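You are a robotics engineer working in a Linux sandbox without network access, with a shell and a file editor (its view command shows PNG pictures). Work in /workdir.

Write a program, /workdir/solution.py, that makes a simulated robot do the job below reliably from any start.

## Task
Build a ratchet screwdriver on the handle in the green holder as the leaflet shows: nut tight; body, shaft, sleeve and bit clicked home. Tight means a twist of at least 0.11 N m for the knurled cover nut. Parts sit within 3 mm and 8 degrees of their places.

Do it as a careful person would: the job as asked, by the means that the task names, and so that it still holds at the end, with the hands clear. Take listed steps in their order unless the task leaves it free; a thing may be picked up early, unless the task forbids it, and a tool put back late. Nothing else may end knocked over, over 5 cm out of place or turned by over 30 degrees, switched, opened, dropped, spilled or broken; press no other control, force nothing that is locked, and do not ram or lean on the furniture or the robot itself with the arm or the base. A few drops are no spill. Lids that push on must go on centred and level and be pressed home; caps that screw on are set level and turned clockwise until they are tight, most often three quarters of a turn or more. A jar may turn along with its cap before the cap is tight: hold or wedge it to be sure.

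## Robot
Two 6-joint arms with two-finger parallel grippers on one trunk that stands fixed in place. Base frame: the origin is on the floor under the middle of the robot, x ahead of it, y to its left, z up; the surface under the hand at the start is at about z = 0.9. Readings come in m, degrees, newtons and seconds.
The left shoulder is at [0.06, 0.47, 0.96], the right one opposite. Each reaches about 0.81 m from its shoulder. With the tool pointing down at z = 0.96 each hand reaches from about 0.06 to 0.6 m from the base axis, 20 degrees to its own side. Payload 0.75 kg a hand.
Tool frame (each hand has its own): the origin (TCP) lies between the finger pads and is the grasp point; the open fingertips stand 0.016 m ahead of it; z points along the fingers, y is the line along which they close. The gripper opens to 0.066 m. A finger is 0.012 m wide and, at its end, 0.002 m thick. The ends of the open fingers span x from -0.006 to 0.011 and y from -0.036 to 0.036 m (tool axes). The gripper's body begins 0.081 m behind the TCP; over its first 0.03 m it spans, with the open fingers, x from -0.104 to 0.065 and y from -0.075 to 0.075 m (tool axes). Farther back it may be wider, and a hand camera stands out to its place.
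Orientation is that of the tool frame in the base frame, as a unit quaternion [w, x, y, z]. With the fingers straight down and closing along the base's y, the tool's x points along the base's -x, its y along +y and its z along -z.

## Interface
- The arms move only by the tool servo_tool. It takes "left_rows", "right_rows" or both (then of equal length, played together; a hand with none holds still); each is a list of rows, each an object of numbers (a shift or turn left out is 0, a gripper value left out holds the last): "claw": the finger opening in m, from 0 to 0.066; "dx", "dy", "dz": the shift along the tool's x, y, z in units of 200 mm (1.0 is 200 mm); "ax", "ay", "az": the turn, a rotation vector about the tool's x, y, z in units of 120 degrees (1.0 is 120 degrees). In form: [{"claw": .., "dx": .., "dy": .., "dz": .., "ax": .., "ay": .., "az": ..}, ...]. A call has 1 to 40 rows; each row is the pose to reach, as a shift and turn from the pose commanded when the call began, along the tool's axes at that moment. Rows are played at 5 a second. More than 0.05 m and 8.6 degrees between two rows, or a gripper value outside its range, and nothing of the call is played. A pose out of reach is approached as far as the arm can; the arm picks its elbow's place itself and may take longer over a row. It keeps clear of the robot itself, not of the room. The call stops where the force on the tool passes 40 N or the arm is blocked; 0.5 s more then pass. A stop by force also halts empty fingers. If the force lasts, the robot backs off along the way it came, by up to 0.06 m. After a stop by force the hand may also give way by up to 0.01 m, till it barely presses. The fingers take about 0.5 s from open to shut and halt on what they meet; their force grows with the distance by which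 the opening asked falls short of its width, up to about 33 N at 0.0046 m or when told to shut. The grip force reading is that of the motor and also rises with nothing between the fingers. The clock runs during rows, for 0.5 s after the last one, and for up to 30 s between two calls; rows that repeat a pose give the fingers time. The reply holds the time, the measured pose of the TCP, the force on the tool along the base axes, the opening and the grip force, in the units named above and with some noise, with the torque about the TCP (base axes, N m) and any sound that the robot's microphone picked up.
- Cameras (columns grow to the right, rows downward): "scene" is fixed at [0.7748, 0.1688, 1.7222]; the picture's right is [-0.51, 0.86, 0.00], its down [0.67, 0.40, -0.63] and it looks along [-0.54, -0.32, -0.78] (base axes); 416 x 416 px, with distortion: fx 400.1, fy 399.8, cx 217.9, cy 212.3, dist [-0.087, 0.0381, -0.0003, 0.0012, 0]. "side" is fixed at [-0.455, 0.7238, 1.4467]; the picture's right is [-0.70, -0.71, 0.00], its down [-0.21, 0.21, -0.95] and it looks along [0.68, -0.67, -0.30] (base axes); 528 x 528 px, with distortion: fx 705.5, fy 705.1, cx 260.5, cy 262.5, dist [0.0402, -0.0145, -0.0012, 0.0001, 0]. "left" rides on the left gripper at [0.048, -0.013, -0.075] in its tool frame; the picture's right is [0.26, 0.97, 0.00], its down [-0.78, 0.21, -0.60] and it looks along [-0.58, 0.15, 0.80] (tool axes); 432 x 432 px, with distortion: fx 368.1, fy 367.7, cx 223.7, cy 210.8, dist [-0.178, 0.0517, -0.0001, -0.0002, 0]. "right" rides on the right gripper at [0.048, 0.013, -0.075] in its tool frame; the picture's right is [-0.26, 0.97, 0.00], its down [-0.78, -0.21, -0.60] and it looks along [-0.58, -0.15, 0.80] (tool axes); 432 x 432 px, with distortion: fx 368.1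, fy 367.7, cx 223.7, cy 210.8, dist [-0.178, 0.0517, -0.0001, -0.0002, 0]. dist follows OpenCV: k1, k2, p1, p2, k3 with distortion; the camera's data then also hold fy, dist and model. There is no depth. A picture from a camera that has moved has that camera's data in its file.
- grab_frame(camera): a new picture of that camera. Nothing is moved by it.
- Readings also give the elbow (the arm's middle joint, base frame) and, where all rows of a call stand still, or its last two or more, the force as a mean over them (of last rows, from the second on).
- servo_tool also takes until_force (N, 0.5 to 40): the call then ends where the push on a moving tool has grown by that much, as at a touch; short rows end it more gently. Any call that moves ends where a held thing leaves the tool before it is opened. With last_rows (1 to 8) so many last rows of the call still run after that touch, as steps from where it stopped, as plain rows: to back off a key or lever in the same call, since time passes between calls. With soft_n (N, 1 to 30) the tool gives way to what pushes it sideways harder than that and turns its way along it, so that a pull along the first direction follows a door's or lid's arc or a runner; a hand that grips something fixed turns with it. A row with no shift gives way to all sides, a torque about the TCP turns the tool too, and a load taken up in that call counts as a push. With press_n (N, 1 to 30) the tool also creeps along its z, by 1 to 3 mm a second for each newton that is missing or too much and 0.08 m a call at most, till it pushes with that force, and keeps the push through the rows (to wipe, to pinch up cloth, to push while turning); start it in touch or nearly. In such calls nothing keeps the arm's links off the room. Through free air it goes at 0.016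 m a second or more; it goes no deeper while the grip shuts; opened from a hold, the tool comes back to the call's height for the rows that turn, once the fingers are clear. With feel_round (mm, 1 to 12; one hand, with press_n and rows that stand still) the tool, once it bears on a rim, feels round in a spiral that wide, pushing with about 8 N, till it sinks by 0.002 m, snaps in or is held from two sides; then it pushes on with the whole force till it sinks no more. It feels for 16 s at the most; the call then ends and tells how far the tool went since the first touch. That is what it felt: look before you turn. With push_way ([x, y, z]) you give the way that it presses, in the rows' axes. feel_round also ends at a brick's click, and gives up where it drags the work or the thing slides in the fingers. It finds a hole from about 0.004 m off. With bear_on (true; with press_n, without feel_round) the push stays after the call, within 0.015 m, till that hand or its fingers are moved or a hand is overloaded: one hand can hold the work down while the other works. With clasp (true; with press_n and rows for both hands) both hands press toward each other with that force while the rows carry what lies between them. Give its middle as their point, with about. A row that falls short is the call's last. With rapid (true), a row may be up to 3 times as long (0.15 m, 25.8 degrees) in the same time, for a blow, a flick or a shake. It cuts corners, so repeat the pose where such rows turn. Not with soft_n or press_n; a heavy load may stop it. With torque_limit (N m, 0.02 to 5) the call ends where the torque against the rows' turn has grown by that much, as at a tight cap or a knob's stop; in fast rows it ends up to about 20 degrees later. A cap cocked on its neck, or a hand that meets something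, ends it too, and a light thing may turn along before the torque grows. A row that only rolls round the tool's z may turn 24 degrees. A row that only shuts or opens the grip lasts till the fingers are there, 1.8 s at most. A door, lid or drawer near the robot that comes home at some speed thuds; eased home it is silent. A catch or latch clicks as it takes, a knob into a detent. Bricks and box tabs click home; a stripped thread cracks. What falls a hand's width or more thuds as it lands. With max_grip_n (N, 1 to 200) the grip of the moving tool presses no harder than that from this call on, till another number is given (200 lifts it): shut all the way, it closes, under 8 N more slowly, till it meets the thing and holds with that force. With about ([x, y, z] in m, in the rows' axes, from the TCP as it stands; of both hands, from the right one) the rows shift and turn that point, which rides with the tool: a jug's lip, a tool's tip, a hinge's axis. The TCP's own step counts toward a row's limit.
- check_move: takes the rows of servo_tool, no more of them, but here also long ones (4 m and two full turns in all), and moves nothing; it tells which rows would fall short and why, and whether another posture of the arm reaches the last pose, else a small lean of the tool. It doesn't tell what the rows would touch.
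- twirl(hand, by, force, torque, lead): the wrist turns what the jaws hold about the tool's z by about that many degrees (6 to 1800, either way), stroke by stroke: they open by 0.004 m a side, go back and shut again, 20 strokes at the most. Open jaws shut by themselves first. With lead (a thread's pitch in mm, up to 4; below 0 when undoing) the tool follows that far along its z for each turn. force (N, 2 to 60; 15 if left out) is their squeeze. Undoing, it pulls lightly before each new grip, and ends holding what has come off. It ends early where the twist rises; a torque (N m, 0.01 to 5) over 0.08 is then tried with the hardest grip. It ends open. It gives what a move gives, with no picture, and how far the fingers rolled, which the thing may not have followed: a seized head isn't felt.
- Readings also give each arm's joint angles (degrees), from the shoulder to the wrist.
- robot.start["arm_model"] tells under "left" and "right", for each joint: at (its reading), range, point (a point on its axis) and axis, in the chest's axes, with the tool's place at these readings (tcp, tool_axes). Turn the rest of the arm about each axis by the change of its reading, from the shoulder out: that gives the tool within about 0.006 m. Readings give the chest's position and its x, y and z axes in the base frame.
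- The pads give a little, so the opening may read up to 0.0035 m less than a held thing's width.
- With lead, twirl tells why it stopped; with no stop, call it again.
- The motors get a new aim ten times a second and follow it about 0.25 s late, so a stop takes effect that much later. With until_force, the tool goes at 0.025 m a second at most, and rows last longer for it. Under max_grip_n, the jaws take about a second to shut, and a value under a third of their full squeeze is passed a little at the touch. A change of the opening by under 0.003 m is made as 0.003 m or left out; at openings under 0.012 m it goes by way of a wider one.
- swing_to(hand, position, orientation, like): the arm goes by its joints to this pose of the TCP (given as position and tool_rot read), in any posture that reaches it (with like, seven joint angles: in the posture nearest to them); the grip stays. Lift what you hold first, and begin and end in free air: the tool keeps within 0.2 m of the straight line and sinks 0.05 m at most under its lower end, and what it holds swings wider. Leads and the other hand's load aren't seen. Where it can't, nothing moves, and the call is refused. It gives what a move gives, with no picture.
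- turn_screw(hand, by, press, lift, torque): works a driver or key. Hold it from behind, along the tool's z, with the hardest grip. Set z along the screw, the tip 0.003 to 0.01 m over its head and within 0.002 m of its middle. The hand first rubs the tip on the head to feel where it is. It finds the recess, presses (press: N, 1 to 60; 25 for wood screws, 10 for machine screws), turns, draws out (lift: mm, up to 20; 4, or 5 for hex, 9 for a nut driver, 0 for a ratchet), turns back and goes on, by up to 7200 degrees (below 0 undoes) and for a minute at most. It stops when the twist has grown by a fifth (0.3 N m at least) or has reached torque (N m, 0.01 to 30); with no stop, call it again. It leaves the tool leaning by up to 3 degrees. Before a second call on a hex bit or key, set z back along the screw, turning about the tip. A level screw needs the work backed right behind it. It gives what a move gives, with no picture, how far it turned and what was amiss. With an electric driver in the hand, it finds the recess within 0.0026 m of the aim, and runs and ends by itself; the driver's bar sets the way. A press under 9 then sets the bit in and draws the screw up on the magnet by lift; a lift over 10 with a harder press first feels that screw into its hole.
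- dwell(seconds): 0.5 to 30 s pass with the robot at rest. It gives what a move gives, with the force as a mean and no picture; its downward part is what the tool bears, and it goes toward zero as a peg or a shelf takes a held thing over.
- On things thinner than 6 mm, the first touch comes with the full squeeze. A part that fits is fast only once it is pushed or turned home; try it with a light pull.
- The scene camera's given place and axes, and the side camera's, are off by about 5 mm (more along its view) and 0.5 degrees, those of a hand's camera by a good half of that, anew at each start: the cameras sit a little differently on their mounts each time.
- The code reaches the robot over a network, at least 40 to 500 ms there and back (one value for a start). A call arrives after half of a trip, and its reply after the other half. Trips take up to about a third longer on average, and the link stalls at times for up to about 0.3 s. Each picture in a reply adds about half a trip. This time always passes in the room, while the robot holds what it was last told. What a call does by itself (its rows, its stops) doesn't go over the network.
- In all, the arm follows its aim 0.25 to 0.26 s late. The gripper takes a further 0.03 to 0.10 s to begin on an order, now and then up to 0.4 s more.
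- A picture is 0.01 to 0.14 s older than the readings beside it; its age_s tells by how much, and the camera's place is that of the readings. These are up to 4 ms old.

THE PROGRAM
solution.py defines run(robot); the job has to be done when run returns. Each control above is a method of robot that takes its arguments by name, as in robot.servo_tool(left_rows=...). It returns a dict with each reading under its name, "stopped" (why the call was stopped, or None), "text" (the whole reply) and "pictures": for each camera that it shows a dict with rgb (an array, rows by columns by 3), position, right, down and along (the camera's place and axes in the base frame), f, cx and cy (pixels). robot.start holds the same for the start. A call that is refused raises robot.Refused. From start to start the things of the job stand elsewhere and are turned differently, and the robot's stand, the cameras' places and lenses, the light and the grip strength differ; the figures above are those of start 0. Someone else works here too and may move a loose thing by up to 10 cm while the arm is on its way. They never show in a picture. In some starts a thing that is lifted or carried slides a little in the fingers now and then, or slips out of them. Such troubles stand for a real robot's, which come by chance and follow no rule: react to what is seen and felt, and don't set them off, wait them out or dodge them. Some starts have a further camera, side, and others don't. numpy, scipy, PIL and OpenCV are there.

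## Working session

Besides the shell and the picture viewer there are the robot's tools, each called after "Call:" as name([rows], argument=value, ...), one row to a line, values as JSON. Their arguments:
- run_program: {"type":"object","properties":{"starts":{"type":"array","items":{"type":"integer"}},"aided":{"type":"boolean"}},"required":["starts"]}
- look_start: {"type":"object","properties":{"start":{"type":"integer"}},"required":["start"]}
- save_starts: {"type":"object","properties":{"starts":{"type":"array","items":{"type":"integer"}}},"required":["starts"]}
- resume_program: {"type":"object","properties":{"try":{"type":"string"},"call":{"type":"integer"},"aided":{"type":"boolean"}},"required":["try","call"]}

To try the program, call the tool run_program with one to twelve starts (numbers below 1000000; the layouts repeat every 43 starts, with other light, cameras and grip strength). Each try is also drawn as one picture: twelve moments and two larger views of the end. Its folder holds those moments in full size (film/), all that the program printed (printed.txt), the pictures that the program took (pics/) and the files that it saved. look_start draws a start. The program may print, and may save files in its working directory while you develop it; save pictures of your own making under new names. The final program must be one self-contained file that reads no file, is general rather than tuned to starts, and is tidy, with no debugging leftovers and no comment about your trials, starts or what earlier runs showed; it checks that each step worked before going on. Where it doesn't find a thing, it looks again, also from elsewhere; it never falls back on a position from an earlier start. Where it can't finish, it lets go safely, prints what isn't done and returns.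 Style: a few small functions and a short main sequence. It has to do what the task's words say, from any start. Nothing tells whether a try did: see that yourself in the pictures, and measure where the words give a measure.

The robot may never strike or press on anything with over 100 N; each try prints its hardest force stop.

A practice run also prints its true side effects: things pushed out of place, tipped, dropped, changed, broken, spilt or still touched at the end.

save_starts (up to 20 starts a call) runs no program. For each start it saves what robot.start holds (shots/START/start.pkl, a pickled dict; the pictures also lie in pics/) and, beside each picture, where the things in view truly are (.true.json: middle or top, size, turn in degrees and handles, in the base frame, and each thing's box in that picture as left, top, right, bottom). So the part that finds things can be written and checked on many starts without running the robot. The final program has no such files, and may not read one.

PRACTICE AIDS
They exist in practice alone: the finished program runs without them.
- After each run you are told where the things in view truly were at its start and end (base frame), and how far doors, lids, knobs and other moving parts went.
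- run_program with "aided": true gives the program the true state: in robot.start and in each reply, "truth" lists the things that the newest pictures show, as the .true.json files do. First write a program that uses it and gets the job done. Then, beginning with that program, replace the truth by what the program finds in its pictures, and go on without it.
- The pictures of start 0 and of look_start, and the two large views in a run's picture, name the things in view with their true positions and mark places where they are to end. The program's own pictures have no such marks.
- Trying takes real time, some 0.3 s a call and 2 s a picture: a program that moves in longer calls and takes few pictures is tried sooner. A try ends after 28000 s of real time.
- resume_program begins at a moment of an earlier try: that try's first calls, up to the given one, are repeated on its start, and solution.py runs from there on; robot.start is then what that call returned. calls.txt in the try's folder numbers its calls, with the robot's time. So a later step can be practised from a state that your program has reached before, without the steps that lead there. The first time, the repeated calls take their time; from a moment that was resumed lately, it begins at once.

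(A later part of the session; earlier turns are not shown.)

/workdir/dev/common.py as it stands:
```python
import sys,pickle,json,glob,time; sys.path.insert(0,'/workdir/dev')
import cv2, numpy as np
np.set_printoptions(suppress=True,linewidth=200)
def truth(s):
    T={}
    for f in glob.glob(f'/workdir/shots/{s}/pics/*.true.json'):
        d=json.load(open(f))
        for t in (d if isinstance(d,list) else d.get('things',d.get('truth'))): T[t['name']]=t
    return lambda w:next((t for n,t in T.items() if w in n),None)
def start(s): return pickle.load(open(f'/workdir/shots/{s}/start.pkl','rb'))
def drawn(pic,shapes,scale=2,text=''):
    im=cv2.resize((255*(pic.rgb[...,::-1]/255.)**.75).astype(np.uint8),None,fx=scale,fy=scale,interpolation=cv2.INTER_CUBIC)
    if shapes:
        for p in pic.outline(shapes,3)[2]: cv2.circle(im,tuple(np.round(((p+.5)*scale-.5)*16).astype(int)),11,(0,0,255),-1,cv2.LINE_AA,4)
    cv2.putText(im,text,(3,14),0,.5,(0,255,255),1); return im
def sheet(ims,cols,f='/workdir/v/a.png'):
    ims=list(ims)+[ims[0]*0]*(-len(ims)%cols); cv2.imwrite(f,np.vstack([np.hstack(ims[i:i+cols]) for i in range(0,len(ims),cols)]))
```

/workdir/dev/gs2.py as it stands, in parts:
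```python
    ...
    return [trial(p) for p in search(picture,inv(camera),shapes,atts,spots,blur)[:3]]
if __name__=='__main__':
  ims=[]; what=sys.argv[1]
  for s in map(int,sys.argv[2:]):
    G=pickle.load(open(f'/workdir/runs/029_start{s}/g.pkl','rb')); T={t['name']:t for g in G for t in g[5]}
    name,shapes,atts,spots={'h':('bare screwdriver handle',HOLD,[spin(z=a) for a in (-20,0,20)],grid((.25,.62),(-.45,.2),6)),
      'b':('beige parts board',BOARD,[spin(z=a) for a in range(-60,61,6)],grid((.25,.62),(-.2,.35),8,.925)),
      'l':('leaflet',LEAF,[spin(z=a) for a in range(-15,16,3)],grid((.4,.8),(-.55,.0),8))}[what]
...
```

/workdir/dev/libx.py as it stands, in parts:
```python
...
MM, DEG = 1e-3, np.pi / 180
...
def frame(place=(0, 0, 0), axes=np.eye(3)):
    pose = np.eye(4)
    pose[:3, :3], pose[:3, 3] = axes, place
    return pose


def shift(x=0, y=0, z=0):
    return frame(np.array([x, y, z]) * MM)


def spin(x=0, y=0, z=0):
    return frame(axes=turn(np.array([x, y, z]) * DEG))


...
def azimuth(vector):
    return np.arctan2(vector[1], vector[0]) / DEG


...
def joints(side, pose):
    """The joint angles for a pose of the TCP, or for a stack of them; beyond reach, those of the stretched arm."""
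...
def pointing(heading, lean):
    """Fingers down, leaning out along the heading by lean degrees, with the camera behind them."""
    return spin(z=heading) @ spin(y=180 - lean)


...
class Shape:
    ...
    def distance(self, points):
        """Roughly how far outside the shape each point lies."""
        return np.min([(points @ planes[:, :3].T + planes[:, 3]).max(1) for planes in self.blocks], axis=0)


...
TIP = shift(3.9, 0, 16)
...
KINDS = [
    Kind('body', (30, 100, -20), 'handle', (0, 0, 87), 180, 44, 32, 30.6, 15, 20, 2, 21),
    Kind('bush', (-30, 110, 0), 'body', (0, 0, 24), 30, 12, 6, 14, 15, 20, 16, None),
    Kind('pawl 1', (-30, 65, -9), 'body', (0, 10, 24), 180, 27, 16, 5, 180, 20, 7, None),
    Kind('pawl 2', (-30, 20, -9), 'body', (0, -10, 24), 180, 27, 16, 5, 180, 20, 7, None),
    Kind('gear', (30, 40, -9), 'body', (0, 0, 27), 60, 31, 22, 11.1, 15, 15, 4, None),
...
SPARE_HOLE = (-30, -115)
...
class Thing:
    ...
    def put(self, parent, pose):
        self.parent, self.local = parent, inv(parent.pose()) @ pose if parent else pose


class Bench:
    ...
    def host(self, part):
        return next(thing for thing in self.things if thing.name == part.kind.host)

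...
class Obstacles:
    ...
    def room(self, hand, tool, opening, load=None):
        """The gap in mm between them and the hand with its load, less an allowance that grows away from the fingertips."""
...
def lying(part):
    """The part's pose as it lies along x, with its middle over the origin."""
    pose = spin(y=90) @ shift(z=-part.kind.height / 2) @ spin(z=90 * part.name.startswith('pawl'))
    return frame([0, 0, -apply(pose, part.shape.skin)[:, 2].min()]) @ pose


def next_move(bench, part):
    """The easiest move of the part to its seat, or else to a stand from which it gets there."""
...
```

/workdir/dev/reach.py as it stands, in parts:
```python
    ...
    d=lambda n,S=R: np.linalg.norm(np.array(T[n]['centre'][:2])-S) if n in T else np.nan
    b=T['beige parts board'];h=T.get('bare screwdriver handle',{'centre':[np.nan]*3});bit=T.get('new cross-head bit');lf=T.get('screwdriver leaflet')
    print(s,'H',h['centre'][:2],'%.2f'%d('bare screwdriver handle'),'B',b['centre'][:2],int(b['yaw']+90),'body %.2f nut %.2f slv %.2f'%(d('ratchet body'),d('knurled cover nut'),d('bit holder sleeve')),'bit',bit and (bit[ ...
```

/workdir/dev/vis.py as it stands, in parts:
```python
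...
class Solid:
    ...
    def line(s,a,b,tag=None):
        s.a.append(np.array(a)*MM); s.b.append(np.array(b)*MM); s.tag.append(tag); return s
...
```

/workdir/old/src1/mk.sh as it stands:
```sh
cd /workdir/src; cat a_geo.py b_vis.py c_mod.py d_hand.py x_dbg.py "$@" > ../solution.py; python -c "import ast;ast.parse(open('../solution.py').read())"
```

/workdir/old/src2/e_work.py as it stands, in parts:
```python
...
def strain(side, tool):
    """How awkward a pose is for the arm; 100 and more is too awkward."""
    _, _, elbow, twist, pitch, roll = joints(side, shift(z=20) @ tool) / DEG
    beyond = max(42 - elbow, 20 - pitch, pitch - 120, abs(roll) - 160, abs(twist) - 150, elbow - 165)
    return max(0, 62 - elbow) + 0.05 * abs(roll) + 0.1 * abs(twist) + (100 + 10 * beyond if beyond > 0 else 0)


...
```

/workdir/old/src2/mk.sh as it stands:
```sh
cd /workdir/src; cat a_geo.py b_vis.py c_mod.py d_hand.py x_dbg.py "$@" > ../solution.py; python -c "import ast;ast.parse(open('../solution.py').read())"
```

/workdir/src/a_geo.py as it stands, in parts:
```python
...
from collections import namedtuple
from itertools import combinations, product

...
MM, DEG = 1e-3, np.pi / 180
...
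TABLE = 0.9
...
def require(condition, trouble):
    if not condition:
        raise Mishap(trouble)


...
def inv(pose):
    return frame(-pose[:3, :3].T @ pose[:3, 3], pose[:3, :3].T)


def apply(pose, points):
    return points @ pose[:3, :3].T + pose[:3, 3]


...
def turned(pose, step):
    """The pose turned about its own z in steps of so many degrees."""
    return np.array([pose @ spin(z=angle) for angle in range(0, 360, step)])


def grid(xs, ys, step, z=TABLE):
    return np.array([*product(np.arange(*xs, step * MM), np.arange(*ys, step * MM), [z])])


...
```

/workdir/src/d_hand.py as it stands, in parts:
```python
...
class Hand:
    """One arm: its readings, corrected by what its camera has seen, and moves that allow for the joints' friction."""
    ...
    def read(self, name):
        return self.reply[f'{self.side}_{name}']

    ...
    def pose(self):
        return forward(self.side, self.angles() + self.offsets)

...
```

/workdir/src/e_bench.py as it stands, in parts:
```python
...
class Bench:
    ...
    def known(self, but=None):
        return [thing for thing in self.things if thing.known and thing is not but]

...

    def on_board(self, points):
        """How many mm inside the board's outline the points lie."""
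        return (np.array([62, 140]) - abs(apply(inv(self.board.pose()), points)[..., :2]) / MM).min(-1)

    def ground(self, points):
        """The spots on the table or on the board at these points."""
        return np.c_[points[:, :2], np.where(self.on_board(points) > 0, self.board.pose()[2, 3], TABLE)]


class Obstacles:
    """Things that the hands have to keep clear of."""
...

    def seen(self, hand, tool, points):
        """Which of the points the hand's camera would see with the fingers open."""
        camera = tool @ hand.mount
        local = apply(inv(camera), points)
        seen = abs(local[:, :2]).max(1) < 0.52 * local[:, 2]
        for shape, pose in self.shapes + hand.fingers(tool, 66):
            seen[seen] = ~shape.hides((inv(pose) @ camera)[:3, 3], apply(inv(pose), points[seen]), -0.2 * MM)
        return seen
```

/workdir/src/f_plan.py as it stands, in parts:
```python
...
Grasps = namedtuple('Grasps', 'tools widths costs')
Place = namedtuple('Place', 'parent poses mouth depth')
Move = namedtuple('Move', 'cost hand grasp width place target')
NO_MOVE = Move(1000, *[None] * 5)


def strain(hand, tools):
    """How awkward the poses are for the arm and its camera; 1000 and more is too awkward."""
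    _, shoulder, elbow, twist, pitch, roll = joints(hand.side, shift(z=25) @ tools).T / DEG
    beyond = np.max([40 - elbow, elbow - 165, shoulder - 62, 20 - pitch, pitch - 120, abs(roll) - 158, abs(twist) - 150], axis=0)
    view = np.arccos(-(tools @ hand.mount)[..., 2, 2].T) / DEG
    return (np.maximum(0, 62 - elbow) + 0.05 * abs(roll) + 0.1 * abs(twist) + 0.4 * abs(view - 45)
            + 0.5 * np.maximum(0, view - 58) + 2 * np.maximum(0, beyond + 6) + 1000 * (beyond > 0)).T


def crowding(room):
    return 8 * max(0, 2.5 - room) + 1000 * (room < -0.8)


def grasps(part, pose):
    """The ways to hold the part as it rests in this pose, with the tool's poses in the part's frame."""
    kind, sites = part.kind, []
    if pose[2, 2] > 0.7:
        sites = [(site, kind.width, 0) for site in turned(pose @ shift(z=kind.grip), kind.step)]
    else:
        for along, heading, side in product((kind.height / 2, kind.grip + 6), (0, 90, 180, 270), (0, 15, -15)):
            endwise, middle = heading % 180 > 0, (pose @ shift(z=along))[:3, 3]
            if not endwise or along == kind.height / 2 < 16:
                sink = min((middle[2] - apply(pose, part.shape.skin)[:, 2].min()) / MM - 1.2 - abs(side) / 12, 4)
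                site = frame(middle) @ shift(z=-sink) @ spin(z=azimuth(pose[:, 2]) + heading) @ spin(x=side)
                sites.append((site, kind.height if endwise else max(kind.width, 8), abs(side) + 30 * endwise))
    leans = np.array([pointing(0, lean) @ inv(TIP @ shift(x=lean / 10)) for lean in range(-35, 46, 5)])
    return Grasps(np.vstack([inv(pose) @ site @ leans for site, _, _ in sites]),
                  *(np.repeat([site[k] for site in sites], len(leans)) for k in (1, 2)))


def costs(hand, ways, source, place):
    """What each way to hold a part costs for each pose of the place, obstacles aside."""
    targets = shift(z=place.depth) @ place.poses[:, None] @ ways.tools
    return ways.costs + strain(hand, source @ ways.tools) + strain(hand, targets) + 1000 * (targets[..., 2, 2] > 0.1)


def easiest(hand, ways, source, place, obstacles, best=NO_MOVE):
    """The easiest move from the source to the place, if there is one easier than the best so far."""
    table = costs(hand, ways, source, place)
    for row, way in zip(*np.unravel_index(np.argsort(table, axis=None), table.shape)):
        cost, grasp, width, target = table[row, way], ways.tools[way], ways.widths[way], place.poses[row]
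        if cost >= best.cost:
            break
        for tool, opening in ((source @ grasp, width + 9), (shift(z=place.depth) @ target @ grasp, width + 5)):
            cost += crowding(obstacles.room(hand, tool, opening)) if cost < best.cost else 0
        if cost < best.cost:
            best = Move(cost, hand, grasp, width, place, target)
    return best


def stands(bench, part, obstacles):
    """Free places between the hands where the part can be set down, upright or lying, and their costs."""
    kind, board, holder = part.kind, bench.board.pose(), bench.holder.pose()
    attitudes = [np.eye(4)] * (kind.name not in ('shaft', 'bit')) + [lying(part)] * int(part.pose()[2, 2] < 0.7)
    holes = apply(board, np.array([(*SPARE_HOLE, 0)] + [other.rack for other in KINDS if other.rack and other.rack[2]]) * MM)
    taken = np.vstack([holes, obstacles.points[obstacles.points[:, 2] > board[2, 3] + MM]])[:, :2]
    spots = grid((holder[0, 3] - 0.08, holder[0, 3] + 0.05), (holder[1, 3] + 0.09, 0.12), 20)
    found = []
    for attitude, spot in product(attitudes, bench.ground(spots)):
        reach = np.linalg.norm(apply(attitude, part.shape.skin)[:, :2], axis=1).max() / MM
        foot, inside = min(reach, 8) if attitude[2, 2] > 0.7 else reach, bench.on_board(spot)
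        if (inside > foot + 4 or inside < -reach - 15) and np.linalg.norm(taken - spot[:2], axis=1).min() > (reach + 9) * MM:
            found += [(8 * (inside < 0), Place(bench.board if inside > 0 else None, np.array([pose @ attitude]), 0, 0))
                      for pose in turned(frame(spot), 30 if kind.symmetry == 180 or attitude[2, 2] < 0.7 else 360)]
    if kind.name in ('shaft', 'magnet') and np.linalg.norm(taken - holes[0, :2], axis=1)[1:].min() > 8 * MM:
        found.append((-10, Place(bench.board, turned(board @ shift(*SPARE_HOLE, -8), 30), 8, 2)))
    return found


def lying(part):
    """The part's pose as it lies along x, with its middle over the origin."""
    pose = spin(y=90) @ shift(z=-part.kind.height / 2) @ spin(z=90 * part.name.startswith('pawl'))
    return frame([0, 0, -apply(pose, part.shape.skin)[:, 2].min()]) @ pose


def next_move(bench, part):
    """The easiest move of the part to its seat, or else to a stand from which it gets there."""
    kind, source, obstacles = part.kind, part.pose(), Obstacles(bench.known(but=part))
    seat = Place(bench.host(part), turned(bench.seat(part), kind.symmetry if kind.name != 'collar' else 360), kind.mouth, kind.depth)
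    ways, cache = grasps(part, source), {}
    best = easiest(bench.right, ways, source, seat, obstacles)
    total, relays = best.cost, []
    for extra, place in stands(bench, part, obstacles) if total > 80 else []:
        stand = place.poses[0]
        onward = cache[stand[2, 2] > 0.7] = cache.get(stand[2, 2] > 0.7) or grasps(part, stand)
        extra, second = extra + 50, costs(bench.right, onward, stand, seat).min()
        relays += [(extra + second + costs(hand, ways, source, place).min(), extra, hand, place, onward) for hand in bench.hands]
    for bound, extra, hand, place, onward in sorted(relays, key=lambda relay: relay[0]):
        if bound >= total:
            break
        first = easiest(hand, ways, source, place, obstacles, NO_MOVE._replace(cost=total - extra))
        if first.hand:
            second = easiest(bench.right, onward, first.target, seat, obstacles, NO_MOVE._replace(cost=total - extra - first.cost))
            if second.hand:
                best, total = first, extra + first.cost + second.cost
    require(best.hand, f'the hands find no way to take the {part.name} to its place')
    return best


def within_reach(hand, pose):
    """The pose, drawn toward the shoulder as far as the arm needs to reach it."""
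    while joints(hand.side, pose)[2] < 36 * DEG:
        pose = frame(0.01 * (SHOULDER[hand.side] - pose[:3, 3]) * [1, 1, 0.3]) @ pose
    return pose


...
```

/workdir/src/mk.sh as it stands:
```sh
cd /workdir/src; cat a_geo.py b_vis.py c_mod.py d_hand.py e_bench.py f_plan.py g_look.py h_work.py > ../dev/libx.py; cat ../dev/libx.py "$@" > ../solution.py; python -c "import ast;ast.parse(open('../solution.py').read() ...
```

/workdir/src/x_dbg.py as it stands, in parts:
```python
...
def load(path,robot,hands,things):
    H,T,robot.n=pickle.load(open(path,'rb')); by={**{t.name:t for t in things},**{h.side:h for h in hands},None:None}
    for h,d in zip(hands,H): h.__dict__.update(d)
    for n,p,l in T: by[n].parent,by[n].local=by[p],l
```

```bash
cd /workdir/dev; cat > pl.py <<'E'
from common import *; from libx import *
import types
Hand.mount_error=lambda s:np.zeros(6)
LAY=pickle.load(open('lay.pkl','rb'))
for s in (24,37):
    G=pickle.load(open(f'/workdir/runs/029_start{s}/g.pkl','rb')); T={t['name']:t for g in G for t in g[5]}
    B=T['beige parts board']; LAY[s]['board']=frame([*B['centre'][:2],.925])@spin(z=B['yaw']+90); b=T.get('new cross-head bit'); LAY[s]['bit']=b and (b['centre'],b['yaw'])
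LAY[34]['holder']=frame([.423,-.12,.9]); LAY[34]['leaflet']=frame([.63,-.2,.9])
ST=start(0)
def make(s):
    L=LAY[s]; b=Bench(types.SimpleNamespace(start=ST)); b.board.local,b.holder.local,b.leaflet.local=L['board'],L['holder'],L['leaflet']
    for t in b.things: t.known=True
    return b
def desc(m,src):
    lean=lambda t:np.arccos(-t[2,2])/DEG*np.sign(-t[2,0])
    return f"{m.hand.side[0].upper()}{m.cost:.0f}/{lean(src@m.grasp):.0f}"+(f">{lean(m.target@m.grasp):.0f}" if src[2,2]<.7 else '')+('' if m.place.mouth else 'b' if m.place.parent else 't')+('E' if m.width==25 else '')
def chain(b,p):
    out=[]
    for k in range(4):
        try: m=next_move(b,p)
        except Mishap: out.append('NONE'); break
        out.append(desc(m,p.pose())); p.put(m.place.parent,m.target)
        if p.parent is b.host(p): break
    p.parent,p.local=b.host(p),shift(*p.kind.seat)
    return ','.join(out)
def setbit(b,s,flip):
    c,y=LAY[s]['bit']; b.parts[-1].put(None,frame([*c[:2],.9])@spin(z=y-90+flip)@lying(b.parts[-1]))
if __name__=='__main__':
  for s in map(int,sys.argv[1:]):
    if LAY[s]['board'] is None or LAY[s]['bit'] is None: continue
    b=make(s); t0=time.time(); setbit(b,s,0); line=[chain(b,p) for p in b.parts]; setbit(b,s,180); line+=[chain(b,b.parts[-1])]
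    print(s,' '.join(line[:10]),'|',*line[10:],'%.0fs'%(time.time()-t0),flush=True)
E
export OMP_NUM_THREADS=1; timeout 550 python pl.py $(seq 0 2 39) > /tmp/a.txt 2>&1 & timeout 550 python pl.py $(seq 1 2 39) >/tmp/b.txt 2>&1; wait; sort -n /tmp/a.txt /tmp/b.txt | cut -c1-260
```

```text
0 L3/10t,R3/10 L3/10t,R8/10 L5/10t,R12/0 L5/10t,R12/0 L3/10t,R4/10 R42/30 R11/20 R57/40 R46/30 R13/20 | NONE NONE 9s
1 L5/15t,R4/10 R71/45 L13/15t,R14/10 R60/-35 R78/45 R44/25 R18/25 R52/40 R39/20 R10/20 | R79/25>25t,R40/10>-80 R55/25>-65 12s
2 R56/40 R45/35 R50/25 R24/20 R54/-35 R19/15 R2/10 R22/25 R16/10 R2/10 | NONE NONE 10s
3 L20/25t,R2/10 L7/15b,R8/10 L8/10b,R15/10 L8/10b,R15/10 L3/10b,R6/10 R35/25 R7/15 R49/35 R42/25 R11/20 | R50/20>-70 R68/-15>-15t,R37/10>-80 10s
4 L2/10t,R3/10 R73/45 L7/10t,R11/5 L7/10t,R10/5 L2/10t,R5/10 R34/25 R10/15 R45/35 R35/20 R7/15 | R51/0>-90 R40/10>-80 2s
5 L9/20t,R10/15 L3/10b,R23/20 L12/10b,R36/25 L12/10b,R28/25 L5/10b,R19/25 R67/35 R28/25 L5/10,R27/30 R70/35 R37/35 | NONE NONE 5s
6 L40/35t,R4/10 L21/25b,R9/10 L25/25b,R17/10 L18/20b,R23/20 L23/25b,R5/10 R40/25 R12/15 R55/40 R44/25 R12/20 | NONE NONE 7s
7 L5/15t,R6/10 L7/10t,R9/10 L11/15t,R14/10 L8/10t,R16/20 L8/15t,R5/10 R52/30 R19/25 R68/45 R52/30 R21/25 | R39/10>-80 R45/10>-80 4s
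8 L3/10t,R9/15 L5/10t,R9/10 L7/10t,R21/15 L9/10t,R17/20 L2/10t,R11/15 R86/45 R35/35 L24/25,R26/25 R74/45 R36/30 | R53/10>10t,R45/10>-80 R42/10>-80 15s
9 L30/30t,R5/10 L24/25b,R13/15 L18/20b,R24/10 L18/20b,R23/20 L10/15b,R27/25 R44/30 R11/20 R59/40 R47/30 R15/20 | R84/-25>-25t,R37/10>-80 R78/45>-45 11s
10 L8/15t,R7/15 L5/10t,R17/15 L8/10b,R38/25 L9/10b,R29/25 L7/15t,R15/20 R89/45 R42/35 L4/10,R35/30 L5/5b,R41/30 R47/35 | NONE NONE 6s
11 L50/35t,R4/10 L13/20b,R27/20 L30/25b,R23/10 L8/10b,R42/25 L11/20b,R21/25 R35/25 R9/15 R49/35 R39/20 R11/20 | NONE NONE 6s
12 L31/30t,R5/10 L8/15b,R10/10 L13/20b,R18/10 L13/20b,R18/10 L13/20b,R5/10 R37/25 R6/15 R54/40 R45/30 R12/20 | R43/10>-80 R41/10>-80 2s
13 L17/20t,R2/10 L5/10b,R15/15 L7/10t,R12/5 L7/10t,R11/5 L2/10t,R5/10 R48/30 R17/20 R64/45 R51/30 R18/25 | R42/10>-80 R62/0>-90 2s
14 L11/20b,R33/25 R69/45 L29/25b,R13/5 L11/10b,R26/25 R64/40 R23/15 R2/10 R32/30 R28/15 R11/20 | R125/-15>-15bE,R37/10>-80 R125/-15>-15bE,R37/10>-80 7s
15 L17/20t,R3/10 R69/45 L13/15t,R14/10 R63/-35 L6/15t,R5/10 R38/25 R12/20 R47/35 R35/20 R10/20 | NONE NONE 6s
16 L21/25t,R5/10 L11/20b,R14/15 L11/15t,R13/10 L11/15t,R13/10 L14/20b,R14/15 R59/35 R25/25 L18/25,R18/25 R64/30 R28/25 | R42/5>-85 R54/10>-80 3s
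17 L10/15t,R4/10 L4/10b,R11/10 L6/10b,R19/15 L6/10b,R19/15 L3/10b,R9/15 R48/30 R12/20 R67/45 R55/35 R23/25 | R41/10>-80 R47/5>-85 2s
18 L4/10t,R7/15 L7/10t,R9/10 L12/15t,R14/10 L9/10t,R16/20 L7/15t,R5/10 R45/30 R15/20 R60/40 R46/30 R15/20 | R44/10>-80 R41/10>-80 3s
19 L41/35t,R4/10 L15/20b,R9/10 L17/10b,R24/20 L11/10b,R26/25 L10/20b,R11/15 R41/30 R12/20 R55/40 R44/25 R12/20 | R44/10>-80 R40/10>-80 3s
20 L10/15t,R3/10 R64/45 L14/20t,R12/5 R62/-35 R75/45 R32/25 R7/15 R41/35 R31/20 R6/15 | R92/-25>65 R39/10>-80 6s
21 L3/10t,R8/15 L3/10t,R8/10 L5/10t,R12/0 L5/10t,R12/0 L3/10t,R4/10 R40/25 R11/15 R54/40 R44/30 R11/20 | R41/10>-80 R43/10>-80 2s
22 L6/15t,R4/10 R79/45 L13/15t,R14/10 R84/40 L6/15t,R5/10 R42/30 R15/20 R52/40 R40/20 R10/20 | R52/20>-70 R46/5>-85 2s
23 L43/30t,R2/10 L31/20b,R16/15 L12/15t,R14/10 L12/15t,R14/10 L24/25b,R10/15 R41/30 R12/20 R54/40 R43/25 R11/20 | R43/10>-80 R42/10>-80 2s
24 NONE L5/10t,R13/10 L9/10b,R29/20 L9/10b,R23/20 L2/10b,R18/25 R70/40 R29/30 L2/10,R23/25 R77/35 R34/30 | L67/20>20b,R56/30>-60 L66/-10>-10b,R56/30>-60 10s
25 NONE L5/10t,R33/25 L9/10t,R54/35 L9/10t,R46/35 L7/15t,R29/30 NONE R65/40 L30/30,R44/40 L6/10t,R59/40 R55/45 | L49/0>0t,R62/35>-55 L50/0>0t,R62/35>-55 11s
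26 L18/25t,R2/10 L9/15b,R9/10 L7/10t,R11/5 L8/10t,R11/5 L8/15b,R6/10 R38/25 R11/20 R50/40 R40/20 R10/20 | R57/-10>-10t,R36/10>-80 R44/10>-80 16s
27 L18/25t,R4/10 L5/10b,R8/10 L6/10b,R14/10 L6/10b,R13/10 R74/45 R29/20 R2/10 R44/35 R37/20 R11/15 | NONE NONE 5s
28 L14/20t,R4/10 L8/15b,R9/10 L6/10t,R11/5 L6/10t,R11/5 L4/10b,R10/15 R38/25 R8/15 R54/40 R44/30 R13/20 | R41/5>-85 R96/-15>75 5s
30 L14/15t,R12/20 R67/45 L13/20t,R12/5 L16/20t,R12/5 R65/40 R24/15 R2/10 R33/30 R26/15 R6/10 | R99/-5>85 R38/10>-80 8s
31 L8/15b,R21/25 R61/45 L12/10b,R20/20 R61/-35 R74/45 R24/20 R2/10 R34/30 R28/15 R11/20 | R126/-35>-35bE,R38/10>-80 R125/-35>-35bE,R37/10>-80 6s
32 L10/20t,R4/10 L3/10b,R13/15 L6/10t,R11/5 L6/10t,R11/5 L6/10b,R10/15 R52/30 R19/20 R69/45 R58/30 R23/25 | NONE NONE 6s
34 L2/10t,R6/15 R77/45 R83/45 R71/40 L3/10t,R14/20 L24/10t,R19/15 L19/20t,R10/15 L23/25,R49/35 R60/40 R47/35 | R120/5>95 R54/5>-85 4s
35 L2/10t,R3/10 L2/10t,R8/10 L7/10t,R11/5 L7/10t,R11/5 L2/10t,R5/10 R42/30 R13/20 R55/40 R46/25 R12/20 | NONE NONE 7s
36 L3/10t,R3/10 L2/10t,R8/10 L7/10t,R11/0 L7/10t,R10/0 L2/10t,R5/10 R45/30 R15/20 R59/45 R48/30 R15/20 | R50/5>-85 R39/10>-80 3s
38 NONE R75/45 L9/10b,R22/20 L9/10b,R19/20 L11/20b,R5/10 R29/20 R5/10 R40/35 R33/20 R10/20 | R84/5>5bE,R40/10>-80 R87/5>5bE,R39/10>-80 8s
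39 L4/10t,R4/10 L3/10t,R9/10 L6/10t,R16/10 L6/10t,R12/5 L3/10t,R4/10 R71/40 R30/30 L2/10,R24/25 R79/35 R36/30 | NONE NONE 5s
```

```bash
cd /workdir/src
python - <<'E'
s=open('f_plan.py').read()
i=s.index('def stands('); j=s.index('def lying(')
s=s[:i]+'''def stands(bench, part, obstacles):
    """Free places between the hands where the part can be set down, upright or lying, with their costs."""
    kind, board, (x, y) = part.kind, bench.board.pose(), bench.holder.pose()[:2, 3]
    holes = apply(board, np.array([other.rack for other in KINDS if other.rack and other.rack[2]] + [(*SPARE_HOLE, 0)]) * MM)
    attitudes = list(turned(np.eye(4), 30 if kind.symmetry == 180 else 360)) * (kind.name not in ('shaft', 'bit'))
    attitudes += list(turned(np.eye(4), 20) @ lying(part)) * int(part.pose()[2, 2] < 0.7)
    places = []
    for spot, attitude in product(bench.ground(grid((x - 0.085, x + 0.05), (y + 0.07, 0.12), 16)), attitudes):
        points = apply(frame(spot) @ attitude, part.shape.skin)
        foot, on_board = points[points[:, 2] < spot[2] + 2 * MM], spot[2] > TABLE + 0.01
        if (bench.on_board(foot).min() > 5 and np.linalg.norm(foot[:, None, :2] - holes[:, :2], axis=2).min() > 7 * MM
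                if on_board else bench.on_board(points).max() < -10):
            places.append((5 * (not on_board), Place(bench.board if on_board else None, [frame(spot) @ attitude], 0, 0)))
    if kind.name in ('shaft', 'magnet'):
        places.append((-15, Place(bench.board, turned(board @ shift(*SPARE_HOLE, -8), 30), 8, 2)))
    return [(cost, place) for cost, place in places
            if part.shape.distance(apply(inv(place.poses[0]), obstacles.near(place.poses[0]))).min(initial=1) > 6 * MM]


'''+s[j:]
i=s.index('def next_move('); j=s.index('def within_reach(')
s=s[:i]+'''def next_move(bench, part, later=None):
    """The easiest move of the part to its seat, or else to a stand from which it gets there, now or on the later bench."""
    kind, source, later = part.kind, part.pose(), later or bench
    now, then = Obstacles(bench.known(but=part)), Obstacles(later.known(but=part))
    seat = Place(bench.host(part), turned(later.seat(part), kind.symmetry), kind.mouth, kind.depth)
    ways, onward, relays = grasps(part, source), {}, []
    best = easiest(bench.right, ways, source, seat, then)
    total = best.cost
    for extra, place in stands(bench, part, now) if total > RELAY + 10 else []:
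        stand = place.poses[0]
        upright = stand[2, 2] > 0.7
        onward[upright] = onward.get(upright) or grasps(part, stand)
        rest = RELAY + extra + costs(bench.right, onward[upright], stand, seat).min()
        relays += [(rest + costs(hand, ways, source, place).min(), rest, RELAY + extra, hand, place, onward[upright])
                   for hand in bench.hands if rest < total]
    for bound, rest, extra, hand, place, next_ways in sorted(relays, key=lambda relay: relay[0]):
        if bound >= total - 5:
            break
        first = easiest(hand, ways, source, place, now, total - rest)
        second = first.hand and easiest(bench.right, next_ways, first.target, seat, then, total - extra - first.cost)
        if second and second.hand:
            best, total = first, extra + first.cost + second.cost
    require(best.hand, f'the hands find no way to take the {part.name} to its place')
    return best


'''+s[j:]
s=s.replace("NO_MOVE = Move(1000, *[None] * 5)\n","RELAY = 50\n")
s=s.replace('''obstacles, best=NO_MOVE):
    """The easiest move from the source to the place, if there is one easier than the best so far."""
    table = costs(hand, ways, source, place)
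''','''obstacles, limit=1000):
    """The easiest move from the source to the place; it has no hand if none costs less than the limit."""
    table, best = costs(hand, ways, source, place), Move(limit, *[None] * 5)
''')
s=s.replace("shift(z=place.depth) @ place.poses[:, None] @ ways.tools","(shift(z=place.depth) @ place.poses)[:, None] @ ways.tools")
open('f_plan.py','w').write(s)
s=open('e_bench.py').read()
s=s.replace('''    def seen(self''','''    def near(self, pose):
        """Their points near a pose and higher than the ground there."""
        return self.points[(abs(self.points - pose[:3, 3]).max(1) < 0.09) & (self.points[:, 2] > TABLE + 0.026)]

    def seen(self''')
s=s.replace('''    def on_board(self''','''    def finished(self, but):
        """A copy with the other parts on their seats."""
        later = copy(self)
        later.things = [copy(thing) if thing.kind and thing is not but else thing for thing in self.things]
        for part in later.known(but):
            if part.kind:
                part.parent, part.local = later.host(part), shift(*part.kind.seat)
        return later

    def on_board(self''')
open('e_bench.py','w').write(s)
s=open('a_geo.py').read()
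s=s.replace("from itertools","from copy import copy\nfrom itertools")
open('a_geo.py','w').write(s)
s=open('../dev/pl.py').read()
s=s.replace("def setbit(","""def early(b):
    p=b.parts[-1]
    try: m=next_move(b,p,b.finished(p))
    except Mishap: return 'NONE'
    d=desc(m,p.pose())
    if not m.place.mouth: p.put(m.place.parent,m.target)
    return d
def setbit(""")
s=s.replace("setbit(b,s,0); line=[chain(b,p) for p in b.parts]; setbit(b,s,180); line+=[chain(b,b.parts[-1])]","setbit(b,s,180); e=[early(b)]; setbit(b,s,0); e+=[early(b)]; line=[chain(b,p) for p in b.parts]+e")
open('../dev/pl.py','w').write(s)
E
sed -i 's/        """Their points near a pose and higher than the ground there."""/        """Their points near a pose, other than those of the board."""/; s/(self.points\[:, 2\] > TABLE + 0.026)\]/(abs(self.points[:, 2] - TABLE - 0.025) > 1e-4)]/' e_bench.py
sh mk.sh; cd ../dev; export OMP_NUM_THREADS=1; timeout 550 python pl.py $(seq 0 2 39) > /tmp/a.txt 2>&1 & timeout 550 python pl.py $(seq 1 2 39) >/tmp/b.txt 2>&1; wait; sort -n /tmp/a.txt /tmp/b.txt | awk '{o=$1; for(i=2;i<=11;i++) if($i~/NONE|[LR][0-9][0-9][0-9]|[LR][7-9][0-9]/) o=o" "i-1":"$i; for(i=12;i<=NF;i++) o=o" "$i; print o}'
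```

```text
0 | R36/10>-80 R86/0>0tE R86/0>0tE 51s
1 | R40/10>-80 R55/25>-65 R79/25>25t 40s
2 | R36/10>-80 R60/-10>-10b R66/20>20b 79s
3 | R50/20>-70 R68/-15>-15t R50/20>-70 31s
4 | R51/0>-90 R40/10>-80 R51/0>-90 7s
5 9:R70/35 | NONE NONE NONE 19s
6 | R39/10>-80 R116/-15>-15bE R116/-15>-15bE 47s
7 | R39/10>-80 R45/10>-80 R39/10>-80 7s
8 6:R86/45 9:R74/45 | R45/10>-80 R42/10>-80 R53/10>10t 35s
9 | R40/10>-80 R78/45>-45 R79/25>25t 47s
10 6:R89/45 | NONE NONE NONE 18s
11 | R39/10>-80 R78/-10>-10t R89/-10>-10b 35s
12 | R43/10>-80 R41/10>-80 R43/10>-80 5s
13 | R42/10>-80 R62/0>-90 R42/10>-80 7s
14 | R39/10>-80 R125/-15>-15bE R124/-15>-15bE 18s
15 | R39/10>-80 R56/-5>-5t R64/-5>-5b 51s
16 | R42/5>-85 R54/10>-80 R42/5>-85 5s
17 | R41/10>-80 R47/5>-85 R41/10>-80 4s
18 | R44/10>-80 R41/10>-80 R44/10>-80 6s
19 | R44/10>-80 R40/10>-80 R44/10>-80 6s
20 5:R75/45 | R92/-25>65 R39/10>-80 R92/-25>65 18s
21 | R41/10>-80 R43/10>-80 R41/10>-80 5s
22 | R52/20>-70 R46/5>-85 R52/20>-70 5s
23 | R43/10>-80 R42/10>-80 R43/10>-80 5s
24 6:R70/40 9:R77/35 | R39/10>-80 L64/-10>-10t L63/20>20t 27s
25 | R67/40>-50 L51/0>0t L46/0>0t 24s
26 | R36/10>-80 R44/10>-80 R57/-10>-10t 39s
27 | R37/10>-80 R56/15>15b R65/-5>-5t 40s
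28 | R41/5>-85 R96/-15>75 R41/5>-85 9s
30 | R99/-5>85 R38/10>-80 R99/-5>85 20s
31 | R126/-35>-35bE,R38/10>-80 NONE NONE 25s
32 | R40/15>-75 R66/15>15t R58/15>15b 56s
34 3:R83/45 4:R71/40 | R120/5>95 R54/5>-85 R120/5>95 12s
35 | R36/10>-80 R48/5>5b R51/0>0t 61s
36 | R50/5>-85 R39/10>-80 R50/5>-85 5s
38 | R38/10>-80 R85/5>5bE R84/5>5bE 20s
39 6:R71/40 9:R79/35 | NONE NONE NONE 24s
```

```bash
cd /workdir/src
python - <<'E'
s=open('f_plan.py').read()
i=s.index('def grasps('); j=s.index('def costs(')
s=s[:i]+'''def grasps(part, pose):
    """The ways to hold the part as it rests in this pose, with the tool's poses in the part's frame."""
    kind, sites = part.kind, []
    if pose[2, 2] > 0.7:
        sites = [(site, kind.width, 0) for site in turned(pose @ shift(z=kind.grip), kind.step)]
    else:
        width, middle, floor = max(kind.width, 7.5), kind.height / 2, apply(pose, part.shape.skin)[:, 2].min()
        holds = [(along, 0, 0, width, 0) for along in (middle, kind.grip + 6)]
        holds += [(middle, skew, 0, width * 1.1 + 0.25 * abs(skew), 20 + abs(skew)) for skew in (-35, -18, 18, 35)]
        holds += [(middle, 90, aside, kind.height, 30 + 4 * abs(aside)) for aside in (-2.5, 0, 2.5) if kind.height < 32]
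        for (along, skew, aside, across, cost), heading, side in product(holds, (0, 180), (0, 15, -15)):
            site = frame((pose @ shift(z=along))[:3, 3]) @ spin(z=azimuth(pose[:, 2]) + heading + skew)
            sink = min((site[2, 3] - floor) / MM - 1.2 - abs(side) / 12, 4)
            sites.append((site @ shift(x=aside, z=-sink) @ spin(x=side), across, cost + abs(side)))
    leans = np.array([pointing(0, lean) @ inv(TIP @ shift(x=lean / 10)) for lean in range(-35, 46, 5)])
    return Grasps(np.vstack([inv(pose) @ site @ leans for site, _, _ in sites]),
                  *(np.repeat([site[k] for site in sites], len(leans)) for k in (1, 2)))


def usable(hand, ways, source, obstacles):
    """Those of the ways by which the hand can take a part at the source, with what that costs."""
    costs = ways.costs + strain(hand, source @ ways.tools)
    for k in np.flatnonzero(costs < 1000):
        costs[k] += crowding(obstacles.room(hand, source @ ways.tools[k], ways.widths[k] + 9))
    return Grasps(*(column[costs < 1000] for column in (ways.tools, ways.widths, costs)))


'''+s[j:]
open('f_plan.py','w').write(s)
E
sed -i 's/np.max(\[40 - elbow/np.max([33 - elbow/; s/2 \* np.maximum(0, beyond + 6)/2 * np.maximum(0, beyond + 10)/; s/\[2\] < 36 \* DEG/[2] < 31 * DEG/' f_plan.py
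sh mk.sh; cd ../dev; cat > pl2.py <<'E'
from pl import *
for s in map(int,sys.argv[1:]):
    b=make(s); setbit(b,s,0); p=b.parts[-1]; src=p.pose()
    for name,B in (('early',b),('late',b.finished(p))):
        O=Obstacles(B.known(p))
        for h in b.hands:
            t0=time.time(); u=usable(h,grasps(p,src),src,O); k=np.argsort(u.costs)[:3]
            print(s,name,h.side,len(u.costs),[(round(u.costs[i]),round(u.widths[i]),(joints(h.side,src@u.tools[i])/DEG).round().astype(int).tolist()) for i in k],'%.1fs'%(time.time()-t0))
E
python pl2.py 5 10 39 31 37
```

```text
5 early right 0 [] 0.5s
5 early left 1 [(141, 17, [-54, 50, 41, 11, 65, 154])] 0.2s
5 late right 0 [] 0.7s
5 late left 2 [(109, 17, [-55, 44, 56, 19, 49, -33]), (141, 17, [-54, 50, 41, 11, 65, 154])] 0.2s
10 early right 0 [] 0.0s
10 early left 2 [(111, 25, [-36, 50, 40, -6, 99, -35]), (112, 25, [-36, 48, 42, -6, 98, 144])] 0.9s
10 late right 0 [] 0.0s
10 late left 4 [(78, 25, [-38, 41, 55, 0, 84, -37]), (89, 25, [-37, 45, 47, -3, 91, -36]), (111, 25, [-36, 50, 40, -6, 99, -35])] 0.8s
39 early right 0 [] 0.1s
39 early left 58 [(69, 8, [-48, 48, 41, 10, 90, -88]), (69, 8, [-48, 48, 41, 10, 90, -88]), (69, 8, [-50, 48, 42, 15, 89, -90])] 0.6s
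39 late right 0 [] 0.1s
39 late left 68 [(69, 8, [-48, 48, 41, 10, 90, -88]), (69, 8, [-48, 48, 41, 10, 90, -88]), (69, 8, [-50, 48, 42, 15, 89, -90])] 0.5s
31 early right 4 [(120, 17, [47, 47, 46, -20, 83, -100]), (129, 17, [44, 49, 42, -15, 86, 77]), (129, 17, [45, 48, 43, -15, 85, -102])] 0.6s
31 early left 0 [] 0.0s
31 late right 11 [(79, 25, [43, 27, 88, -21, 34, -145]), (81, 25, [44, 26, 90, -28, 29, 42]), (89, 25, [43, 27, 87, -21, 34, -146])] 0.7s
31 late left 0 [] 0.0sTraceback (most recent call last):
  File "/workdir/dev/pl2.py", line 3, in <module>
    b=make(s); setbit(b,s,0); p=b.parts[-1]; src=p.pose()
               ~~~~~~^^^^^^^
  File "/workdir/dev/pl.py", line 34, in setbit
    c,y=LAY[s]['bit']; b.parts[-1].put(None,frame([*c[:2],.9])@spin(z=y-90+flip)@lying(b.parts[-1]))
    ^^^
TypeError: cannot unpack non-iterable NoneType object
```

```bash
cd /workdir/src
python - <<'E'
s=open('f_plan.py').read()
i=s.index('def usable('); j=s.index('def stands(')
s=s[:i]+'''def costs(hand, ways, poses):
    return ways.costs + strain(hand, poses[:, None] @ ways.tools)


def usable(hand, ways, poses, obstacles, gap):
    """Those of the ways that suit the part in one of these poses, with what that costs added."""
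    table = costs(hand, ways, poses)
    for row, k in np.argwhere(table < np.minimum(table.min(0) + 20, 1000)):
        table[row, k] += crowding(obstacles.room(hand, poses[row] @ ways.tools[k], ways.widths[k] + gap))
        table[np.arange(len(poses)) != row, k] += 1000 * (table[:, k] >= table[row, k] + 20)[np.arange(len(poses)) != row]
    return Grasps(*(column[table.min(0) < 1000] for column in (ways.tools, ways.widths, table.min(0))))


def easiest(hand, ways, place, obstacles, limit=1000):
    """The easiest of the ways to hold the part at the place; it has no hand if none costs less than the limit."""
    poses = shift(z=place.depth) @ place.poses
    table, best = costs(hand, ways, poses), Move(limit, *[None] * 5)
    for row, k in zip(*np.unravel_index(np.argsort(table, axis=None), table.shape)):
        if table[row, k] >= best.cost:
            break
        cost = table[row, k] + crowding(obstacles.room(hand, poses[row] @ ways.tools[k], ways.widths[k] + 6))
        if cost < best.cost:
            best = Move(cost, hand, ways.tools[k], ways.widths[k], place, place.poses[row])
    return best


def square(ways):
    """Those of the ways in which the fingers close straight across the part's axis."""
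    return Grasps(*(column[abs(ways.tools[:, 2, 1]) < 0.1] for column in ways))


'''+s[j:]
s=s.replace('''    table = costs(hand, ways, poses)
    for row, k in np.argwhere(table < np.minimum(table.min(0) + 20, 1000)):
        table[row, k] += crowding(obstacles.room(hand, poses[row] @ ways.tools[k], ways.widths[k] + gap))
        table[np.arange(len(poses)) != row, k] += 1000 * (table[:, k] >= table[row, k] + 20)[np.arange(len(poses)) != row]
''','''    table = costs(hand, ways, poses)
    for row, k in np.argwhere(table < 1000):
        table[row, k] += crowding(obstacles.room(hand, poses[row] @ ways.tools[k], ways.widths[k] + gap))
''')
i=s.index('def next_move('); j=s.index('def within_reach(')
s=s[:i]+'''def next_move(bench, part, later=None):
    """The easiest move of the part to its seat, or else to a stand from which it gets there, now or on the later bench."""
    kind, source, later, right = part.kind, part.pose(), later or bench, bench.right
    now, then = Obstacles(bench.known(but=part)), Obstacles(later.known(but=part))
    seat = Place(bench.host(part), turned(later.seat(part), kind.symmetry), kind.mouth, kind.depth)
    best = easiest(right, usable(right, square(grasps(part, source)), source[None], then, 9), seat, then)
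    if best.cost < RELAY + 10:
        return best
    ways = {hand: usable(hand, grasps(part, source), source[None], now, 9) for hand in bench.hands}
    total, onward, relays = best.cost, {}, []
    for extra, place in stands(bench, part, now):
        upright = place.poses[0, 2, 2] > 0.7
        if upright not in onward:
            onward[upright] = usable(right, square(grasps(part, place.poses[0])), shift(z=kind.depth) @ seat.poses, then, 6)
        rest = extra + costs(right, onward[upright], place.poses).min(initial=1000)
        relays += [(rest + costs(hand, ways[hand], place.poses).min(initial=1000), extra, hand, place, onward[upright])
                   for hand in bench.hands if rest < total]
    for bound, extra, hand, place, next_ways in sorted(relays, key=lambda relay: relay[0]):
        if bound >= total - 5:
            break
        first = easiest(hand, ways[hand], place, now, total - extra)
        if first.hand:
            second = easiest(right, next_ways, Place(None, first.target[None], 0, 0), then, total - extra - first.cost)
            best, total = (first, extra + first.cost + second.cost) if second.hand else (best, total)
    require(best.hand, f'the hands find no way to take the {part.name} to its place')
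    return best


'''+s[j:]
s=s.replace("places.append((5 * (not on_board), Place(bench.board if on_board else None, [frame(spot) @ attitude], 0, 0)))","places.append((RELAY, Place(bench.board if on_board else None, (frame(spot) @ attitude)[None], 0, 0)))")
s=s.replace("places.append((-15, Place","places.append((RELAY - 15, Place")
s=s.replace("abs(twist) - 150], axis=0)","abs(twist) - 150,\n                     100 * tools[..., 2, 2].T - 12], axis=0)")
open('f_plan.py','w').write(s)
s=open('../dev/pl.py').read()
s=s.replace("""    try: m=next_move(b,p,b.finished(p))
    except Mishap: return 'NONE'
""","""    try:
        m=next_move(b.finished(p),p)
        if m.cost<120: return 'late'
    except Mishap: pass
    try: m=next_move(b,p,b.finished(p))
    except Mishap: return 'NONE'
""")
open('../dev/pl.py','w').write(s)
E
sh mk.sh; cd ../dev; export OMP_NUM_THREADS=1; timeout 550 python pl.py $(seq 0 2 39) > /tmp/a.txt 2>&1 & timeout 550 python pl.py $(seq 1 2 39) >/tmp/b.txt 2>&1; wait; sort -n /tmp/a.txt /tmp/b.txt | awk '{o=$1; for(i=2;i<=11;i++) if($i~/NONE|[LR][0-9][0-9][0-9]|[LR][7-9][0-9]/) o=o" "i-1":"$i; for(i=12;i<=NF;i++) o=o" "$i; print o}' | cut -c1-200
```

```text
0 | R36/10>-80 R86/0>0tE R86/0>0tE 73s
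1 | R79/25>25t,R41/10>-80 late late 68s
2 | R106/20>20b,R38/10>-80 late late 101s
3 | R50/20>-70 late late 41s
4 | R50/0>-90 late late 9s
5 9:R70/35 | R47/5>-85 L186/-25>-25t L186/-25>-25t 23s
6 | R39/10>-80 R111/10>10t R103/20>20t 85s
7 | R40/10>-80 late late 9s
8 6:R78/35 9:R74/45 | R53/10>10t,R45/10>-80 late late 63s
9 | R79/-25>-25t,R38/10>-80 late late 48s
10 6:R88/45 | R39/10>-80 late L141/10>10tE 18s
11 | R40/10>-80 R75/-10>-10t R85/-10>-10b 52s
12 | R44/10>-80 late late 8s
13 | R42/10>-80 late late 12s
14 2:R71/45 | R43/10>-80 R125/-15>-15tE R120/-15>-15tE 46s
15 | R45/10>-80 R57/-5>-5t R58/-5>-5t 48s
16 | R42/5>-85 late late 12s
17 | R41/10>-80 late late 9s
18 | R44/10>-80 late late 9s
19 | R45/10>-80 late late 9s
20 | R91/-25>65 late late 14s
21 | R41/10>-80 late late 8s
22 4:R78/-35 | R52/20>-70 late late 8s
23 | R44/10>-80 late late 8s
24 9:R73/35 | L63/20>20t,R39/10>-80 late late 50s
25 | L46/0>0t,R63/35>-55 late late 32s
27 | R113/20>20t,R38/10>-80 late late 37s
31 | R40/10>-80 R157/-20>-20t R156/15>15b 48s
35 | R36/10>-80 R47/5>5t R51/0>0t 89s
```

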